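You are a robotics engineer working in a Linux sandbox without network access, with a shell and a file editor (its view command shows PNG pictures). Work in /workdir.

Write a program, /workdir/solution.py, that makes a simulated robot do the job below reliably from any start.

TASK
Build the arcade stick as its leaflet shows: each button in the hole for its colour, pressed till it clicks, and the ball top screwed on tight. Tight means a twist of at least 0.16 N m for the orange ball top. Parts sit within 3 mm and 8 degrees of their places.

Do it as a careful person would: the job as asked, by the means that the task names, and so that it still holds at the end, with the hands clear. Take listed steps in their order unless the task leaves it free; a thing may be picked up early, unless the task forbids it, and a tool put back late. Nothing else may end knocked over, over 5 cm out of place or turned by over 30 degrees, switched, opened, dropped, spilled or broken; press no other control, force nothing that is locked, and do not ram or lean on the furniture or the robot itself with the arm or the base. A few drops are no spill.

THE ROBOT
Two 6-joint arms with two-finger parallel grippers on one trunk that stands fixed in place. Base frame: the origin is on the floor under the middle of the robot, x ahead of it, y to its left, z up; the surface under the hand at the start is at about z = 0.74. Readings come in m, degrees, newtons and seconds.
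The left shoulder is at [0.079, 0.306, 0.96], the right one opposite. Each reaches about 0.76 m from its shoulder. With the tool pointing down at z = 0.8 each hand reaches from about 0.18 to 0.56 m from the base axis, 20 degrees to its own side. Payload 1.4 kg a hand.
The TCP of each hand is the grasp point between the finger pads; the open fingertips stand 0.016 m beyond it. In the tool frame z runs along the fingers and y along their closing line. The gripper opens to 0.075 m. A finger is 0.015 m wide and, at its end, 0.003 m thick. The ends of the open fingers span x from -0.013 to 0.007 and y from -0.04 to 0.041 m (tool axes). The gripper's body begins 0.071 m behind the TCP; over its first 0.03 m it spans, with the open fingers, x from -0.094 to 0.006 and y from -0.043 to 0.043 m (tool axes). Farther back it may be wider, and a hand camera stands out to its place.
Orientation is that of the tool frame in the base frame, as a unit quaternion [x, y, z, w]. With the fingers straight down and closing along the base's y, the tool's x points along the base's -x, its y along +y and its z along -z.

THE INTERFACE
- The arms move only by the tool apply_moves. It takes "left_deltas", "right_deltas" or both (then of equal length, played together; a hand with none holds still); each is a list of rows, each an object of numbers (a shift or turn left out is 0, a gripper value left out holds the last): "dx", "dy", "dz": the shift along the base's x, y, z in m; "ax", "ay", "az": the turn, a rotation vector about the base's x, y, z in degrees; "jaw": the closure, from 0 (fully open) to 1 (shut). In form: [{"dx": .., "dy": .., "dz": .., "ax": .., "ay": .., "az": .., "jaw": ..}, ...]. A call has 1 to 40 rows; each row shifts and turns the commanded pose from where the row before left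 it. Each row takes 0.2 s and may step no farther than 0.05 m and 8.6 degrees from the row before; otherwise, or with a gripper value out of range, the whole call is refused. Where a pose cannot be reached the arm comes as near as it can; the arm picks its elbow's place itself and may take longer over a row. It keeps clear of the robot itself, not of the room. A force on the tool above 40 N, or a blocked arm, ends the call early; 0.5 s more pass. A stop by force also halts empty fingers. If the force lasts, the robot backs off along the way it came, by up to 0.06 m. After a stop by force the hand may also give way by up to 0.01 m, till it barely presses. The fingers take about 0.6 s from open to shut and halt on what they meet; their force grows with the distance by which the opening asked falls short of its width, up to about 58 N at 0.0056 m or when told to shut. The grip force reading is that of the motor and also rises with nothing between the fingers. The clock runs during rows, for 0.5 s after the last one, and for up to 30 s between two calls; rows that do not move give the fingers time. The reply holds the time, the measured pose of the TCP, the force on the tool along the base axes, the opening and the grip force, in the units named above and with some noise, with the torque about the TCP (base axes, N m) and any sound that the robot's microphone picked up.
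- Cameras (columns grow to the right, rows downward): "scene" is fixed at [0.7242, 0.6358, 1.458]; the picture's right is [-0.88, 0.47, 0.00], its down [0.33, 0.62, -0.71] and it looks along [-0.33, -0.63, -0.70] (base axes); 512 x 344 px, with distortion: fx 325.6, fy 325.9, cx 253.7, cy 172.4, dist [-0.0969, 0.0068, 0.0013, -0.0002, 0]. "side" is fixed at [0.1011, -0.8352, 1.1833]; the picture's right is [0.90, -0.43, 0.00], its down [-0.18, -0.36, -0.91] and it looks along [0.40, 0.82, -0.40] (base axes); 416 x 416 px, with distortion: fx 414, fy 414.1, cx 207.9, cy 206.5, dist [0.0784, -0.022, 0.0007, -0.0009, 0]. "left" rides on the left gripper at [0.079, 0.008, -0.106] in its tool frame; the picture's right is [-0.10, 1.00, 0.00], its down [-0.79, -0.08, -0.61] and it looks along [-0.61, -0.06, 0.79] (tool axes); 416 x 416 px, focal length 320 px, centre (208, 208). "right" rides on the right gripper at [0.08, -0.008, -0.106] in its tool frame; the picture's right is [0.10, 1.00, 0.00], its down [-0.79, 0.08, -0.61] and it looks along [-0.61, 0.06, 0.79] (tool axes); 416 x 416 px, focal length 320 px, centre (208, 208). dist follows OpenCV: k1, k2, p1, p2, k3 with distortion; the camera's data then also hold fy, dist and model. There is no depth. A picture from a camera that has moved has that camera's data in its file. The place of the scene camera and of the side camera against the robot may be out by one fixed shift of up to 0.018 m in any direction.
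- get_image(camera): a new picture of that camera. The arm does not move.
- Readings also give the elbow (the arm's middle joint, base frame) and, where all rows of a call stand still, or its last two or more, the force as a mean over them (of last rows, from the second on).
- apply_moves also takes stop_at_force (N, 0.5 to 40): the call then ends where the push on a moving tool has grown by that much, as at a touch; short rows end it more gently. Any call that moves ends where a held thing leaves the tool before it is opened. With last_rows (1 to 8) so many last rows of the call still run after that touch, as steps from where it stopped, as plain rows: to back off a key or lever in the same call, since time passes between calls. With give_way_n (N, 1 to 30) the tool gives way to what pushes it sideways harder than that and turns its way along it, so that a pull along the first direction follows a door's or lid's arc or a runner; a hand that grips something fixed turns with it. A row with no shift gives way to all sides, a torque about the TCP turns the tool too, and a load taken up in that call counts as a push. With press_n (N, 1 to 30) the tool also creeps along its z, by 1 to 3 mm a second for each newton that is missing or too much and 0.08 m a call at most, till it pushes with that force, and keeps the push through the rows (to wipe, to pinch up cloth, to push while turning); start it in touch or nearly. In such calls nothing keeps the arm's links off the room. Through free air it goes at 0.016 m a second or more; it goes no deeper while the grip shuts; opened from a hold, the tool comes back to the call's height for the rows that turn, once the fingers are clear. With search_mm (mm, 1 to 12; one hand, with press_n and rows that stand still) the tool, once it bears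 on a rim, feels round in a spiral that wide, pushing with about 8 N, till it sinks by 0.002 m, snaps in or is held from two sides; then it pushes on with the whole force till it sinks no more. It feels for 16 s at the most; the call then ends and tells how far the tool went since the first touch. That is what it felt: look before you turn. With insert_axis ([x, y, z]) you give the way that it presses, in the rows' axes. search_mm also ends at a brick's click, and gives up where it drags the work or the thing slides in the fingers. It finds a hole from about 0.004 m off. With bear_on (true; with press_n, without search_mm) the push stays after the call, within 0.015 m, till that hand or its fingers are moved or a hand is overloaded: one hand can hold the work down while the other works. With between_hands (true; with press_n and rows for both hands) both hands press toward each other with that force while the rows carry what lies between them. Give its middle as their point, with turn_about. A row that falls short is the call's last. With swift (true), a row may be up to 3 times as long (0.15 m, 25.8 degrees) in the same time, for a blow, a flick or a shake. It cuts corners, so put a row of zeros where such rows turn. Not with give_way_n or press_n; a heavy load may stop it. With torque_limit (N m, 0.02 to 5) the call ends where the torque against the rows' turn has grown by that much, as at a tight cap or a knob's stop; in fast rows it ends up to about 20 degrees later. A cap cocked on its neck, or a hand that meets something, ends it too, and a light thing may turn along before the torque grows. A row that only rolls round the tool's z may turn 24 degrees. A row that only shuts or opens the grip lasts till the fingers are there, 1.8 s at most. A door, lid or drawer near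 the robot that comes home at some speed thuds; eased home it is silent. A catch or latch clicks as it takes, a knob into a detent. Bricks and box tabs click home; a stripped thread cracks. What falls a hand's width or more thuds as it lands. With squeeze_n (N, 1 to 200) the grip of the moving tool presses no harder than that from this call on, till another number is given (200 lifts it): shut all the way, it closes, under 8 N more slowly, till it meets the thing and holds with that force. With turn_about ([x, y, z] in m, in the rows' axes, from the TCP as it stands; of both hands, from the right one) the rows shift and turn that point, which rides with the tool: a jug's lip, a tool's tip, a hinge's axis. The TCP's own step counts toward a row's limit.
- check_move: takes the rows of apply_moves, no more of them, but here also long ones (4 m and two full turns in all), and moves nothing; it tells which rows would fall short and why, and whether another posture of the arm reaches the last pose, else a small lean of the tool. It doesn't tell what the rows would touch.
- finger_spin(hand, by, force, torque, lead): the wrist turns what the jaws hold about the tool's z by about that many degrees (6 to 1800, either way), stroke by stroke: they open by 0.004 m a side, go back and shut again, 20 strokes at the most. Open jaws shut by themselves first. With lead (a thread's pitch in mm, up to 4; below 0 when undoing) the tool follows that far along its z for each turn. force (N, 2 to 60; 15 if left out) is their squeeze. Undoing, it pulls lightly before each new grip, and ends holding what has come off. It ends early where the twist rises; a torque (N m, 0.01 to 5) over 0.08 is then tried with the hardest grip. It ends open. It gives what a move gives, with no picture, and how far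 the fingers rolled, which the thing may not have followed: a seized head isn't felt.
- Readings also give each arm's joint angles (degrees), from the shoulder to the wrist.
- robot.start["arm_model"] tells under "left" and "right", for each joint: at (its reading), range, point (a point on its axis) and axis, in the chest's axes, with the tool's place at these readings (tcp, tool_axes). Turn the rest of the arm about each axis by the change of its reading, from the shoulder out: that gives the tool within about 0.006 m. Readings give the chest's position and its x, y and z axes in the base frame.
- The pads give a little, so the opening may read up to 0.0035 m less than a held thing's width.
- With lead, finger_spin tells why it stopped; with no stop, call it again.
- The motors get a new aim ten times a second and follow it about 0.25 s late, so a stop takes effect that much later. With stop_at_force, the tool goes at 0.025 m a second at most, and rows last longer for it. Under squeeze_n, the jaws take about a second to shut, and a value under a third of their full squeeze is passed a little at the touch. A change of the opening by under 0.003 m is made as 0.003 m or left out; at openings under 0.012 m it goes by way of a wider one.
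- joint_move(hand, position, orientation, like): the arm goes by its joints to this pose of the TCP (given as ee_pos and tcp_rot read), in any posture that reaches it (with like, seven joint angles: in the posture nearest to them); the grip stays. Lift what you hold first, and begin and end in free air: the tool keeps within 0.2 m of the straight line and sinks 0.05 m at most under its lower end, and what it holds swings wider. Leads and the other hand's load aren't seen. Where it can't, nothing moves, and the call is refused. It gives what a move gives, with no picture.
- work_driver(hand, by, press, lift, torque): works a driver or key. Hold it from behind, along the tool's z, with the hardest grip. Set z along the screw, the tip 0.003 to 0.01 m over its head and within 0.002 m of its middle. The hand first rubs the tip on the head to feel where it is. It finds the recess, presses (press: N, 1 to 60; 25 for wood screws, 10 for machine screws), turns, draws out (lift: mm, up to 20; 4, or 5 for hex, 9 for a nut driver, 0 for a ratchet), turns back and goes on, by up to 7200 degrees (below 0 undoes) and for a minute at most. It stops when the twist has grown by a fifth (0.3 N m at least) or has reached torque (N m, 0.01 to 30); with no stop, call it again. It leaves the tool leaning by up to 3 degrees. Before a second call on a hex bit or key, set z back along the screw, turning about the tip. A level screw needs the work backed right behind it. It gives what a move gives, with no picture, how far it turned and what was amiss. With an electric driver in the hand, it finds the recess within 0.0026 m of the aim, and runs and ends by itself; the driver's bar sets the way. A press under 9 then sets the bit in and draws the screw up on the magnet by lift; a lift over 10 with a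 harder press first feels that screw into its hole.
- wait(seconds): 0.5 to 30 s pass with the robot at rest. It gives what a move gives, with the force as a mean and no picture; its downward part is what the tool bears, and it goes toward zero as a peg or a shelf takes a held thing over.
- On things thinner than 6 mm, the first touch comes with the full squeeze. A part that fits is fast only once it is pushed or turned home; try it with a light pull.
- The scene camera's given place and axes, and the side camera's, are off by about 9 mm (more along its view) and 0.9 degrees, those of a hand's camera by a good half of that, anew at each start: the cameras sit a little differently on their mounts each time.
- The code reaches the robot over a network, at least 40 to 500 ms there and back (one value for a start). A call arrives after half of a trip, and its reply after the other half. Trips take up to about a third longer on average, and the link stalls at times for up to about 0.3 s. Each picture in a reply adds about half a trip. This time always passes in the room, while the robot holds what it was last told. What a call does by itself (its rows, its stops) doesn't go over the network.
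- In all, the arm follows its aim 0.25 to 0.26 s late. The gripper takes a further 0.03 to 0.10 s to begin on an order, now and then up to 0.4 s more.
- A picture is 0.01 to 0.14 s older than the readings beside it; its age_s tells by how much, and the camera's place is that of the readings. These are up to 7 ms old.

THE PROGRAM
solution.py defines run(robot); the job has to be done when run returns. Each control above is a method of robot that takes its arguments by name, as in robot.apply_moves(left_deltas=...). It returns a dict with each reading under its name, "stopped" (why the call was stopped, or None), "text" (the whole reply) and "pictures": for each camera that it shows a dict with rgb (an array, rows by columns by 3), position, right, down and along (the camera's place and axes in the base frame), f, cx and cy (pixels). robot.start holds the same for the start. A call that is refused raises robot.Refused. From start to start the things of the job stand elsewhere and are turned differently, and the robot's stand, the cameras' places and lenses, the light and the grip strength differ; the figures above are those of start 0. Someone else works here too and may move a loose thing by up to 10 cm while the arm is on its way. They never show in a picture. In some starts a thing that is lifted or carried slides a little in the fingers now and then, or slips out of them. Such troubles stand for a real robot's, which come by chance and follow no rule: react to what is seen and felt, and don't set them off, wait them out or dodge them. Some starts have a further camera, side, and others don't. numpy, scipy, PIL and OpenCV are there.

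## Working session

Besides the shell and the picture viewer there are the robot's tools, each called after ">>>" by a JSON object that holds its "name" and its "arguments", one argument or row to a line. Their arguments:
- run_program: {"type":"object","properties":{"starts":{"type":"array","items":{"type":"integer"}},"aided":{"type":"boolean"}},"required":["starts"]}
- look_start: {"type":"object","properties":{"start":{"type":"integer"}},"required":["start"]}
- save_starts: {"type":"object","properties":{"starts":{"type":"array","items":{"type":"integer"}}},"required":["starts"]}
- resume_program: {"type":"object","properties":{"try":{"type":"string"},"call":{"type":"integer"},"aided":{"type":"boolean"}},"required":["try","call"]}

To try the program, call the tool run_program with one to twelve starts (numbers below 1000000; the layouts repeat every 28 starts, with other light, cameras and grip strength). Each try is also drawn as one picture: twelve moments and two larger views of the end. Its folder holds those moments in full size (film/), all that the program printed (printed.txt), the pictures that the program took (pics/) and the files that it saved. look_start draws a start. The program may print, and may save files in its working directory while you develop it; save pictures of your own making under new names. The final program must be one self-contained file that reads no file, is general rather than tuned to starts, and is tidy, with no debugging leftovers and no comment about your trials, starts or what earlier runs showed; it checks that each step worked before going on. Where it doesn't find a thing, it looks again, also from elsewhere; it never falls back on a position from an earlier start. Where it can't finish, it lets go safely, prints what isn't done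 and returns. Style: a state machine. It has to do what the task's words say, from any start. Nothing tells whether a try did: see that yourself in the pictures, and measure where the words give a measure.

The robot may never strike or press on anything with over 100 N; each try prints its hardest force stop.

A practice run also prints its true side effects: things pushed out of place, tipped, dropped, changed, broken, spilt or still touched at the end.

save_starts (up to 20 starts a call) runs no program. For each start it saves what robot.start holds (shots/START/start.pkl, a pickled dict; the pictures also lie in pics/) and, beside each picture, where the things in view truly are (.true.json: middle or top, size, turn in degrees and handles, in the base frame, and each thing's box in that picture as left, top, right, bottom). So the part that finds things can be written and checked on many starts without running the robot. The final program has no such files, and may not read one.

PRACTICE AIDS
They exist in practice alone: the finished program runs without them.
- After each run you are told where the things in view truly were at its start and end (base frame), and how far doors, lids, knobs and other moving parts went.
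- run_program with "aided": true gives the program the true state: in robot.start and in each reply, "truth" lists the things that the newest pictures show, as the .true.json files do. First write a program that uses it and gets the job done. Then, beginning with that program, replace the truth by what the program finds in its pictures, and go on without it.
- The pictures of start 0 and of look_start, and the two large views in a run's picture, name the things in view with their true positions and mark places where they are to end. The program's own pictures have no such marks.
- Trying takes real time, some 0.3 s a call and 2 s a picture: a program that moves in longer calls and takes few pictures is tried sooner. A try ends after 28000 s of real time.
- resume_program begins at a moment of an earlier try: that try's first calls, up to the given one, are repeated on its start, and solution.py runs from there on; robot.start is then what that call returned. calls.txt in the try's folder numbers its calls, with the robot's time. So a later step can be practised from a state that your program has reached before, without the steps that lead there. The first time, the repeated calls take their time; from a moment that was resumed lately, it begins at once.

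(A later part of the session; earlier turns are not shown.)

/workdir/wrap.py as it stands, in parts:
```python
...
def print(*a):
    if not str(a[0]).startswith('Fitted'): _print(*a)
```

```bash
cd /workdir && grep -n "np.max(darkness)" src/*.py && sed -n '/def find_hole/,/^    def /p' src/m4b_find.py | head -90
```

```text
src/m4b_find.py:323:    if np.max(darkness) < 0.12:
def find_hole(views, bench, centre, expected):
    """The direction of the hole of a ball: as the views show it, else as expected."""
    rng = np.random.default_rng(0)
    directions = unit(rng.normal(size=(6000, 3)))
    across = unit(np.cross(directions, rng.normal(size=(6000, 3))))
    rim = circle(1, 0, 8)[:, :2] @ np.stack([across, np.cross(directions, across)], 1)
    mouths = centre + BALL.middle[2] * directions
    guess = Guess(shift(*centre - BALL.middle), columns(MM, MM, MM, 0, 0, 0))
    sums, total = 0, 0.3
    for view in views:
        fit = fit_in_views([view], BALL, guess, 1)
        places = mouths + fit.seen[:3, 3] + BALL.middle - centre
        red = np.log(cv2.GaussianBlur(view.rgb[..., 0], (0, 0), 0.8) + 8)
        inner, outer = (sample(red, view.project(places[:, None] + radius * rim), cv2.INTER_LINEAR)
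                        for radius in (1.6 * MM, 5 * MM))
        facing = (unit(view.eye - places) * directions).sum(1)
        weight = np.clip(facing - 0.3, 0, 1) * in_sight(view, places, bench) * (fit.score > 0.25)
        sums, total = sums + weight * (outer.min(1) - inner.mean(1)), total + weight
    darkness = sums / total
    if np.max(darkness) < 0.12:
        return expected
    near = directions @ directions[darkness.argmax()] > np.cos(20 * DEG)
    return unit(np.maximum(darkness - darkness.max() / 2, 0) * near @ directions)


def shows_underside(views, rest):
    """Whether the views show the palm rest's grey underside where its wooden top should be."""
    top, shares = carry(rest, REST.hull() * [0.9, 0.5, 0] + REST.height * UP), []
    for view in views:
        warmth, pixels = np.log(view.rgb + 8) @ np.float32([1, 0, -1]), view.project(top)
        on_top = sample(warmth, pixels[None])[0][view.shows(pixels, 2)]
        shares += list(on_top / np.percentile(warmth, 70))
    return np.median(shares or 1) < 0.3


def along_rails(views, washer):
    """The washer's pose, turned so that its x runs along the rails on which it lies."""
    foot = shift(*washer[:2, 3], TABLE)

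    def merit(yaw):
```

```bash
cd /workdir; ls; ls runs | tail -5
```

```text
A0.pkl
A1.pkl
A2.pkl
W.pkl
col.pkl
dev.py
e1.py
e10.py
e11.py
e12.py
e13.py
e14.py
e15.py
e16.py
e6.py
e7.py
e8.py
e9.py
ed.py
flip.py
g1.py
g2.py
g3.py
g4.py
g5.py
g6.py
g7.py
g8.py
g9.py
gb.sh
lab.py
lb.sh
lg.py
lint.py
old
p1.py
p10.py
p11.py
p2.py
p3.py
p4.py
p5.py
p6.py
p7.py
p8.py
p9.py
pics
rows.pkl
rs.sh
runs
shots
solution.py
src
start0
sv.py
t1.py
t10.py
t100.py
t101.py
t102.py
t103.py
t104.py
t105.py
t106.pkl
t106.py
t107.pkl
t107.py
t108.py
t109.py
t11.py
t110.py
t111.py
t112.py
t113.py
t114.py
t115.pkl
t115.py
t116.py
t117.py
t118.pkl
t118.py
t119.py
t12.py
t120.py
t121.py
t122.py
t123.py
t124.py
t125.py
t126.py
t127.py
t128.py
t129.py
t13.py
t130.py
t131.py
t132.py
t133.py
t134.py
t135.py
t136.py
t137.py
t14.py
t140.py
t141.py
t142.py
t143.py
t144.py
t145.py
t146.py
t147.pkl
t147.py
t148.py
t149.py
t15.py
t150.py
t151.py
t152.py
t153.py
t154.py
t155.py
t156.py
t157.pkl
t157.py
t158.py
t159.py
t16.py
t160.py
t161.py
t162.py
t163.py
t164.py
t165.py
t166.py
t167.py
t168.pkl
t168.py
t169.py
t17.py
t18.py
t19.py
t20.py
t21.py
t22.py
t23.py
t24.py
t25.py
t26.py
t27.py
t28.py
t29.py
t30.py
t31.py
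t32.py
t33.py
t34.py
t35.py
t36.py
t37.py
t38.py
t39.py
t40.py
t41.py
t42.py
t43.py
t44.py
t45.py
t46.py
t47.py
t48.py
t49.py
t5.py
t50.py
t51.py
t52.py
t53.py
t54.py
t55.py
t56.py
t57.py
t58.py
t59.py
t6.py
t60.py
t61.py
t62.py
t63.py
t64.py
t65.py
t66.py
t67.py
t68.py
t69.py
t7.py
t70.pkl
t70.py
t70b.py
t70c.py
t71.pkl
t71.py
t72.pkl
t72.py
t72b.py
t73.pkl
t73.py
t74.py
t75.py
t76.py
t77.py
t78.py
t79.py
t8.py
t80.py
t81.pkl
t81.py
t82.py
t83.pkl
t83.py
t84.pkl
t84.py
t85.pkl
t85.py
t86.py
t87.py
t88.py
t89.pkl
t89.py
t9.py
t90.py
t91.py
t92.py
t93.py
t94.py
t95.py
t96.py
t97.pkl
t97.py
t98.pkl
t98.py
t99.pkl
t99.py
tidy1.py
tools.py
tr.py
tt.py
v
wrap.py
079_start327
079_start328
079_start329
079_start330
079_start331
```

```bash
cd /workdir && sed -i 's/if np.max(darkness) < 0.12:/if np.max(darkness) < 0.06:/' src/m4b_find.py && python3 lint.py; cat src/m*.py > solution.py; wc solution.py; python3 -c "import solution; print('ok')"; cp -r src old/src_ctx19a; cat src/m0_head.py src/m1_arm.py
```

```text
unused globals {'run', 'button_step', '_'}
unused attrs set()
unused methods set()
long [] trailing [] lines 2904 blank3 0
  2903  17427 138951 solution.py
ok
"""Builds the arcade stick as its leaflet shows.

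The program is a state machine (see Builder). It finds the case, calibrates the arms against
the rings printed on it, surveys the table for the parts, and then fits them in the leaflet's
order. Every part is measured before it is taken, in the hand, and once more where it sits.
Lengths are in metres and angles in radians, unless a name or a factor says otherwise.
"""
import copy
import itertools
from collections import Counter
from dataclasses import dataclass
from functools import cache, cached_property, reduce

import cv2
import numpy as np
from scipy import ndimage
from scipy.spatial.transform import Rotation

MM = 1e-3
DEG = np.pi / 180
UP = np.array([0.0, 0.0, 1.0])
SIDES = ('left', 'right')

# The case, in its own frame: origin in the middle of its top, x toward the buttons and
# y toward the stripes.
TABLE = 0.74
CASE_HALF = np.array([150, 100]) * MM
CASE_HEIGHT = 56 * MM
STICK = np.array([-95, 15]) * MM
SMALL_HOLES = np.array([(-125, 77), (-60, 77)]) * MM
BIG_HOLES = np.array([(-5, 22), (36, 34), (77, 34), (118, 26),
                      (-5, -20), (36, -8), (77, -8), (118, -16)]) * MM
PEGS = np.array([(-80, -74), (80, -74)]) * MM
RINGS = ([(c, 15.55 * MM) for c in SMALL_HOLES] + [(c, 18.55 * MM) for c in BIG_HOLES]
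         + [(STICK, 33.65 * MM)])
RING_MIDDLES = np.array([(*middle, 0) for middle, _ in RINGS])
STRIPES = np.array([(-30, 141, 90.3, 5), (-20, 141, 81, 3.5)]) * MM   # x from, x to, y, width


# ---------------------------------------------------------------------------------------------
# Rigid transforms, as (stacks of) 4 x 4 matrices

def rigid(rotation, position):
    rotation, position = np.asarray(rotation, float), np.asarray(position, float)
    pose = np.zeros(np.broadcast_shapes(rotation.shape[:-2], position.shape[:-1]) + (4, 4))
    pose[..., :3, :3], pose[..., :3, 3], pose[..., 3, 3] = rotation, position, 1
    return pose


def shift(x=0.0, y=0.0, z=0.0):
    return rigid(np.eye(3), np.stack(np.broadcast_arrays(x, y, z), -1))


def turn(axis, angle):
    """A turn about the axis 'x', 'y' or 'z'."""
    i, j = {'x': (1, 2), 'y': (2, 0), 'z': (0, 1)}[axis]
    pose = np.tile(np.eye(4), np.shape(angle) + (1, 1))
    pose[..., i, i] = pose[..., j, j] = np.cos(angle)
    pose[..., j, i], pose[..., i, j] = np.sin(angle), -np.sin(angle)
    return pose


def invert(pose):
    back = np.swapaxes(pose[..., :3, :3], -1, -2)
    return rigid(back, -(back @ pose[..., :3, 3:])[..., 0])


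def carry(pose, points):
    """Points (n x 3) taken along by a pose, or by each of a stack of poses."""
    return points @ np.swapaxes(pose[..., :3, :3], -1, -2) + pose[..., None, :3, 3]


def displaced(pose, step):
    """The pose, shifted by step[:3] and turned about its own origin by step[3:] (base axes)."""
    step = np.asarray(step, float)
    spin = Rotation.from_rotvec(step[..., 3:].reshape(-1, 3)).as_matrix()
    spin = spin.reshape(step.shape[:-1] + (3, 3))
    return rigid(spin @ pose[..., :3, :3], pose[..., :3, 3] + step[..., :3])


def step_between(start, end):
    """The step for which displaced(start, step) is end."""
    spin = end[..., :3, :3] @ np.swapaxes(start[..., :3, :3], -1, -2)
    angles = Rotation.from_matrix(spin.reshape(-1, 3, 3)).as_rotvec()
    return np.concatenate([end[..., :3, 3] - start[..., :3, 3],
                           angles.reshape(spin.shape[:-1])], -1)


def length(vectors):
    return np.linalg.norm(vectors, axis=-1)


def unit(vectors):
    return vectors / (length(vectors)[..., None] + 1e-12)


def is_near(first, second, distance, angle):
    return length(step_between(first, second) / np.repeat([distance, angle], 3)) < 1


def tilt_of(pose):
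    """The angle between a pose's z and the vertical."""
    return np.arccos(np.clip(pose[..., 2, 2], -1, 1))


def bearing(vector):
    return np.arctan2(vector[..., 1], vector[..., 0])


def cross_matrix(v):
    return np.array([[0, -v[2], v[1]], [v[2], 0, -v[0]], [-v[1], v[0], 0]])


def transfer(source, target):
    """Maps a step about the point source to the same motion as a step about the point target."""
    matrix = np.eye(6)
    matrix[:3, 3:] = -cross_matrix(np.asarray(target) - source)
    return matrix


def columns(*spreads):
    """Steps (as columns) along and about the base's axes, one for each spread that is not zero."""
    return np.diag(spreads)[:, np.nonzero(spreads)[0]]


@dataclass
class Guess:
    """A pose, with the steps (as columns; one standard deviation each) by which it may be off."""
    pose: np.ndarray
    doubt: np.ndarray

    def carried(self, pose):
        return Guess(pose @ self.pose, np.kron(np.eye(2), pose[:3, :3]) @ self.doubt)

    def widened(self, *doubts):
        vectors, values, _ = np.linalg.svd(np.hstack((self.doubt,) + doubts), full_matrices=False)
        return Guess(self.pose, (vectors * values)[:, values > 1e-7])


FINGERS_DOWN = turn('y', np.pi)


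def tool_pose(position, heading, pitch):
    """The tool, with its fingers leaning by pitch from straight down toward the heading."""
    return rigid(np.eye(3), position) @ turn('z', heading) @ turn('y', -pitch) @ FINGERS_DOWN


@dataclass
class Solid:
    """A box (three half sizes) or a drum along z (radius, half height) round its pose's origin."""
    pose: np.ndarray
    half: tuple

    def distance(self, points):
        local = abs((points - self.pose[:3, 3]) @ self.pose[:3, :3])
        if len(self.half) == 2:
            local = np.stack([np.hypot(local[..., 0], local[..., 1]), local[..., 2]], -1)
        beyond = local - self.half
        return length(np.maximum(beyond, 0)) + np.minimum(beyond.max(-1), 0)

    def corners(self):
        if len(self.half) == 3:
            return carry(self.pose, box_corners(np.negative(self.half), self.half))
        radius, height = self.half
        return carry(self.pose, np.vstack([circle(radius, z, 16) for z in (-height, height)]))

    @cached_property
    def bounds(self):
        return np.array([self.corners().min(0), self.corners().max(0)])


def box_corners(low, high):
    return np.array(list(itertools.product(*zip(low, high))), float)


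def circle(radius, height, count):
    angle = np.linspace(0, 2 * np.pi, count, endpoint=False)
    return np.c_[radius * np.cos(angle), radius * np.sin(angle), np.full(count, height)]


def drum(pose, radius, low, high):
    return Solid(pose @ shift(z=(low + high) / 2), (radius, (high - low) / 2))


def block(pose, low, high):
    low, high = np.array(low), np.array(high)
    return Solid(pose @ shift(*(low + high) / 2), tuple((high - low) / 2))


# ---------------------------------------------------------------------------------------------
# The arms: kinematics, calibration and motion

LEAST_BEND = 14 * DEG      # with a straighter elbow, the arm does not come to rest


class Chain:
    """The nominal kinematics of an arm. Points in the arm's plane are complex: reach + i height."""

    def __init__(self, start, side):
        model = start['arm_model'][side]
        joints = [0, 1, 3, 4, 5, 6]
        chest = rigid(np.transpose(start['chest axes']), start['chest position'])
        points = carry(chest, np.array(model['point'])[joints])
        sense = np.array([-np.sign(model['axis'][0][2]), 1, 1, 1, 1, 1])
        at = np.array(model['at'])[joints] * sense * DEG
        axis = chest[:3, :3] @ model['axis'][5]
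        wrist = points[4] + axis * ((points[5] - points[4]) @ axis)
        self.limits = np.sort(np.array(model['range'])[joints].T * sense * DEG, axis=0)
        self.base = points[0] * [1, 1, 0]
        flat = carry(turn('z', at[0]), np.vstack([points[1:4], wrist]) - self.base) @ [1, 0, 1j]
        self.shoulder = flat[0]
        self.links = np.diff(flat) * np.exp(1j * np.cumsum(at[1:4]))
        self.straight = np.angle(self.links[1] / self.links[0])    # the elbow's angle at full reach
        self.span = abs(self.links[:2]).sum()
        self.first_pose = chest @ rigid(np.transpose(model['tool_axes']), model['tcp'])
        self.hand = -carry(invert(self.first_pose), wrist[None])[0]

    def flat_joints(self, q):
        """The elbow, the forearm's end and the wrist's middle in the arm's plane."""
        return self.shoulder + np.cumsum(self.links * np.exp(-1j * np.cumsum(q[..., 1:4], -1)), -1)

    def joint_places(self, q):
        flat, heading = self.flat_joints(q), -q[..., :1]
        return self.base + np.stack([flat.real * np.cos(heading), flat.real * np.sin(heading),
                                     flat.imag], -1)

    def forward(self, q):
        return (rigid(np.eye(3), self.joint_places(q)[..., 2, :]) @ turn('z', -q[..., 0])
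                @ turn('y', q[..., 1:4].sum(-1) - np.pi) @ turn('x', q[..., 4] - np.pi / 2)
                @ turn('z', q[..., 5]) @ FINGERS_DOWN @ shift(*self.hand))

    def inverse(self, pose, least_bend=0.0):
        """The joint angles for a pose; out of reach, those with the elbow at its least bend."""
        wrist = pose[..., :3, 3] - pose[..., :3, :3] @ self.hand - self.base
        q1 = -np.arctan2(wrist[..., 1], wrist[..., 0])
        m = turn('z', q1) @ pose @ FINGERS_DOWN
        total = np.arctan2(m[..., 0, 2], m[..., 2, 2]) + np.pi
        q5 = np.pi / 2 - np.arcsin(np.clip(m[..., 1, 2], -1, 1))
        q6 = np.arctan2(m[..., 1, 0], m[..., 1, 1])
        upper, fore, last = self.links
        span = length(wrist[..., :2]) + 1j * wrist[..., 2] - last * np.exp(-1j * total)
        span = span - self.shoulder
        bend = (abs(span) ** 2 - abs(upper) ** 2 - abs(fore) ** 2) / (2 * abs(upper * fore))
        q3 = self.straight + np.arccos(np.clip(bend, -1, np.cos(least_bend)))
        q2 = np.angle((upper + fore * np.exp(-1j * q3)) / span)
        return np.stack([q1, q2, q3, total - q2 - q3, q5, q6], -1)

    def fold(self, q):
        """The share of its full span that the arm loses by the bend of its elbow."""
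        return 1 - np.cos((q[..., 2] - self.straight) / 2)

    def refolded(self, q, fold):
        """The joint angles with another fold, which moves the hand along the line of the arm."""
        upper, fore = abs(self.links[:2]) / self.span
        change = self.straight + 2 * np.arccos(1 - fold) - q[..., 2]
        return q + change[..., None] * [0, -fore, 1, -upper, 0, 0]

    def slack(self, q):
        """How far the joints are from their limits, and the elbow from being nearly straight."""
        to_limits = np.minimum(q - self.limits[0], self.limits[1] - q).min(-1)
        return np.minimum(to_limits, (q[..., 2] - self.straight - LEAST_BEND) / 2)

    def gravity(self, q):
        """Rough torques (N m) of the arm's weight on its joints 2 to 5."""
        elbow, forearm, wrist = np.moveaxis(self.flat_joints(q).real, -1, 0)
        lean, roll = q[..., 1:4].sum(-1), q[..., 4]
        hand = wrist + 0.069 * np.sin(lean) * np.sin(roll)
        joints = [self.shoulder.real, elbow, forearm]
        masses = [(1.0, (joints[0] + elbow) / 2), (0.9, (elbow + forearm) / 2),
                  (0.4, (forearm + wrist) / 2), (1.05, hand)]
        torques = [sum(m * (r - joints[k]) for m, r in masses[k:]) for k in range(3)]
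        return 9.81 * np.stack(torques + [-1.05 * 0.069 * np.cos(lean) * np.cos(roll)], -1)


# What lies between an arm's readings and its true pose: a step of its base, offsets of its six
# joints, the give of joints 2 to 5 per N m, and a step of its camera on the tool.
BASE, OFFSETS, GIVE, MOUNT = slice(0, 6), slice(6, 12), slice(12, 16), slice(16, 22)
ERROR_MEAN = np.r_[0, 0, 0, 0, -0.9 * DEG, 0, np.zeros(6),
                   np.array([0.05, 0.02, 0.33, 0.65]) * DEG, np.zeros(6)]
ERROR_SPREAD = np.r_[[4 * MM] * 3, np.array([0.25, 0.4, 0.4]) * DEG,
                     np.array([0.4, 0.5, 0.4, 3.3, 1.8, 3.0, 0.02, 0.04, 0.12, 0.15]) * DEG,
                     [5 * MM] * 3, [0.5 * DEG] * 3]
UNMODELLED = np.r_[[0.4 * MM] * 3, [0.07 * DEG] * 3]
BACKLASH = 0.1 * DEG
CAMERA_PLACES = {'left': (0.0795, 0.0078, -0.1063), 'right': (0.0795, -0.0078, -0.1063)}
STIFFNESS = np.array([80, 80, 80, 10, 10, 10])   # of the joints' servos, N m per radian


class Arm:
    """One arm. Poses are true ones unless they are called readings."""

    def __init__(self, link, side):
        self.link, self.side = link, side
        self.chain = Chain(link.state, side)
        on_tool = invert(self.chain.first_pose) @ camera_pose(link.state['pictures'][side])
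        self.given_mount = rigid(on_tool[:3, :3], CAMERA_PLACES[side])
        self.offset_equations = 0.1 * np.eye(6, 7)
        self.pivot = tool_pose(self.chain.base + [0.29, 0, 0.8], 0, 0)
        self.errors, self.error_spread = ERROR_MEAN.copy(), np.diag(ERROR_SPREAD)
        self.sightings, self.finger_fit, self.calibrated = [], None, False
        self.gains = np.ones(3)        # for the camera's red, green and blue
        self.command, self.in_step = self.reading, False
        self.shunned = []      # poses of the tool at which something has gone wrong

    # -- the error model

    def bent(self, q, errors):
        give = errors[..., GIVE] * self.chain.gravity(q)
        return q + errors[..., OFFSETS] + np.pad(give, [(0, 0)] * (give.ndim - 1) + [(1, 1)])

    def base_pose(self, errors):
        """The arm's base, which is set so that the tool is about right at the pivot."""
        there = self.chain.forward(self.bent(self.chain.inverse(self.pivot), errors))
        return (displaced(rigid(np.eye(3), self.pivot[:3, 3]), errors[..., BASE])
                @ rigid(np.eye(3), -there[..., :3, 3]))

    def strain(self, q, base):
        """The shift of the base along the arm, as a share of its span. The elbow has to make up
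        for it, so the hand stays short of its readings as the elbow gets straight."""
        end = self.chain.joint_places(q)[..., 1, :]
        moved = (base[..., :3, :3] @ end[..., None])[..., 0] + base[..., :3, 3]
        along = unit(end - self.chain.base - self.chain.shoulder.imag * UP)
        return 0.9 * abs(((moved - end) * along).sum(-1)) / self.chain.span

    def true_pose(self, q, errors=None, strained=1.0):
        errors = self.errors if errors is None else errors
        base, q = self.base_pose(errors), self.bent(q, errors)
        fold = self.chain.fold(q)
        fold = fold + strained * self.strain(q, base) ** 2 / (4 * np.maximum(fold, 0.005))
        return base @ self.chain.forward(self.chain.refolded(q, fold))

    def joints_for(self, pose):
        """The joint readings at which the tool truly has the pose."""
        base = self.base_pose(self.errors)
        wanted = self.chain.inverse(invert(base) @ pose)
        fold, strain = self.chain.fold(wanted), self.strain(wanted, base)
        fold = (fold + np.sqrt(np.maximum(fold ** 2 - strain ** 2, 0))) / 2
        wanted = self.chain.refolded(wanted, fold)
        q = wanted - self.errors[OFFSETS]
        for _ in range(2):
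            q = q + wanted - self.bent(q, self.errors)
        return q

    def slack(self, q):
        bent = self.bent(q, self.errors)
        farthest = 2 * np.arccos(1 - self.strain(bent, self.base_pose(self.errors)) / 2)
        bend = bent[..., 2] - self.chain.straight - np.maximum(farthest, 10 * DEG)
        return np.minimum(self.chain.slack(q), bend / 2)

    def mount(self, errors=None):
        return displaced(self.given_mount, (self.errors if errors is None else errors)[..., MOUNT])

    def camera(self, q, errors=None):
        return self.true_pose(q, errors) @ self.mount(errors)

    def play(self, q):
        """Steps of the camera (as columns) that the error model cannot foresee."""
        camera, tool = self.camera(q)[:3, 3], self.true_pose(q)[:3, 3]
        stretch = np.r_[self.true_pose(q, strained=1.25)[:3, 3] - tool, 0, 0, 0]
        return np.c_[transfer(tool, camera) * UNMODELLED, stretch,
                     transfer(self.chain.base, camera)[:, 5] * BACKLASH]

    def doubt(self, q):
        """Steps of the camera (as columns) that span all that is unknown about its pose."""
        trials = self.camera(q, self.errors + 0.1 * self.error_spread.T)
        return np.c_[10 * step_between(self.camera(q), trials).T, self.play(q)]

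    def calibrate(self, case, case_spread):
        """Fits the errors to the sightings of case and fingers; returns the case's pose."""
        q = np.array([s.q for s in self.sightings])
        seen = case @ np.array([s.camera for s in self.sightings])
        weights = np.array([np.linalg.inv(np.linalg.cholesky(s.noise)) for s in self.sightings])
        spread = np.r_[ERROR_SPREAD, case_spread]
        mean = np.r_[ERROR_MEAN, np.zeros(6)]

        def misfits(x):
            x = x * spread + mean
            moved = displaced(case, x[:, None, 22:]) @ invert(case) @ seen
            steps = step_between(moved, self.camera(q, x[:, None, :22]))
            steps = (weights @ steps[..., None])[..., 0]
            if self.finger_fit is None:
                return steps
            mount, weight = self.finger_fit
            fingers = step_between(mount, self.mount(x[:, :22])) @ weight.T
            return np.concatenate([steps, fingers[:, None]], 1)

        x = np.zeros(len(mean))
        for tolerance in (1e4, 1e4, 100, 30, 30, 30):
            trials = misfits(x + 1e-3 * np.eye(len(x) + 1, len(x), -1))
            trust = 1 / np.sqrt(1 + (trials[0] ** 2).sum(-1, keepdims=True) / tolerance)
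            slope = ((trials[1:] - trials[0]) * trust / 1e-3).reshape(len(x), -1)
            information = slope @ slope.T + np.eye(len(x))
            x = x - np.linalg.solve(information, slope @ (trials[0] * trust).ravel() + x)
        self.errors = (x * spread + mean)[:22]
        self.error_spread = ERROR_SPREAD[:, None] * np.linalg.cholesky(
            np.linalg.inv(information)[:22, :22])
        self.misfits = length(trials[0])
        self.calibrated = (self.misfits < 4).sum() > max(5, 0.7 * len(self.misfits))
        return displaced(case, x[22:] * case_spread)

    # -- readings

    def read(self, name):
        return self.link.state[f'{self.side}_{name}']

    @property
    def reading(self):
        return rigid(Rotation.from_quat(self.read('tcp_rot')).as_matrix(), self.read('ee_pos'))

    @property
    def q(self):
        return self.chain.inverse(self.reading)

    @property
    def pose(self):
        return self.true_pose(self.q)

    @property
    def opening(self):
        return self.read('gripper_width')

    def joints_with(self, camera):
        """The joint readings that go with the camera's pose as a new picture gives it. Its place
        has two small offsets against the readings, which are learnt from all pictures so far:
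        one in the base's axes, and one that turns with the tool."""
        tool = camera @ invert(self.given_mount)
        levers = np.c_[np.eye(3), tool[:3, :3]]
        self.offset_equations += levers.T @ np.c_[levers, (tool - self.reading)[:3, 3]]
        offsets = np.linalg.solve(self.offset_equations[:, :6], self.offset_equations[:, 6])
        return self.chain.inverse(shift(*-levers @ offsets) @ tool)

    # -- motion

    def rows(self, steps, opening=None, **options):
        """Plays steps of the commanded pose; returns why they were stopped, if they were.

        The robot rounds each row, so what is lost in one is made up in the next.
        """
        rows, wanted, command = [], self.command, self.command
        for step in steps:
            wanted = displaced(wanted, step)
            reachable = self.chain.forward(self.chain.inverse(wanted, LEAST_BEND))
            row = np.rint(step_between(command, reachable) / ROW_UNITS / ROW_GRAIN) * ROW_GRAIN
            command = displaced(command, row * ROW_UNITS)
            rows.append(dict(zip(('dx', 'dy', 'dz', 'ax', 'ay', 'az'), row.round(4).tolist())))
        if opening is not None:
            rows[0]['jaw'] = float(np.clip(1 - opening / FULL_OPENING, 0, 1))
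        for first in range(0, len(rows), 40):
            reply = self.link.call('apply_moves', **{f'{self.side}_deltas': rows[first:first + 40]},
                                   **options)
            stopped = reply['stopped'] or 'out of reach' in reply['text'] and 'falls short'
            if stopped:
                self.command, self.in_step = self.reading, False
                return stopped
        self.command = command
        return None

    def get_in_step(self):
        """In free air, makes the robot's commanded pose and the one kept here the same again."""
        if not self.in_step:
            self.command = self.reading
            self.link.call('joint_move', hand=self.side, position=self.read('ee_pos'),
                           orientation=self.read('tcp_rot'), like=self.read('joint angles'))
            self.in_step = True

    def follow(self, path, stride=40 * MM, swing=7 * DEG, **options):
        """Goes through the joint readings of the path."""
        steps, last = [], self.command
        for pose in self.chain.forward(np.atleast_2d(path)):
            step = step_between(last, pose)
            count = int(max(length(step[:3]) / stride, length(step[3:]) / swing)) + 1
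            steps += [step / count] * count
            last = pose
        return self.rows(steps, **options)

    def go(self, pose, **options):
        """Commands a pose nearby; friction leaves the tool a little short of it."""
        return self.follow(self.joints_for(pose), **options)

    def descend(self, pose, up=UP, **options):
        """Goes on down slowly, first on to the line that leads up from the pose. The tool keeps
        its lag, so it ends at the pose."""
        step = step_between(self.reading, self.chain.forward(self.joints_for(pose)))
        count = max(int(abs(step[2]) / (2.5 * MM)), 1) + 1
        level = step - np.r_[up * step[2] / up[2], 0, 0, 0]
        early = min(count, int(max(length(level[:3]) / (2 * MM), length(level[3:]) / DEG)) + 1)
        steps = [(step - level) / count + level * (k < early) / early for k in range(count)]
        return self.rows(steps, **options)

    def bear(self, poses, forces, **options):
        """Goes through poses at which the tool is held up, and pushes there with the forces."""
        q = self.joints_for(poses)
        nudged = self.chain.forward(q[:, None] + 1e-4 * np.eye(6))[..., :3, 3]
        levers = (nudged - self.chain.forward(q)[:, None, :3, 3]) / 1e-4
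        torques = (levers @ np.asarray(forces)[..., None])[..., 0]
        return self.follow(q + torques / STIFFNESS, **options)

    def grip(self, opening, **options):
        """Works the fingers where the tool is, with no pull left in the joints."""
        lag = step_between(self.command, self.reading)
        count = int(max(length(lag[:3]) / (30 * MM), length(lag[3:]) / (7 * DEG))) + 1
        self.rows([lag / count] * count)
        return self.rows([np.zeros(6)], opening=opening, **options)


ROW_UNITS = np.array([1, 1, 1, DEG, DEG, DEG])
ROW_GRAIN = np.repeat([1e-4, 0.01], 3)
FULL_OPENING = 75 * MM


class Link:
    """The robot, with its newest readings and what its microphone has picked up."""

    def __init__(self, robot):
        self.robot, self.state, self.sounds = robot, dict(robot.start), []

    def call(self, name, **arguments):
        reply = getattr(self.robot, name)(**arguments)
        self.state.update(reply)
        if reply.get('heard'):
            self.sounds.append(str(reply['heard']))
        return reply
```

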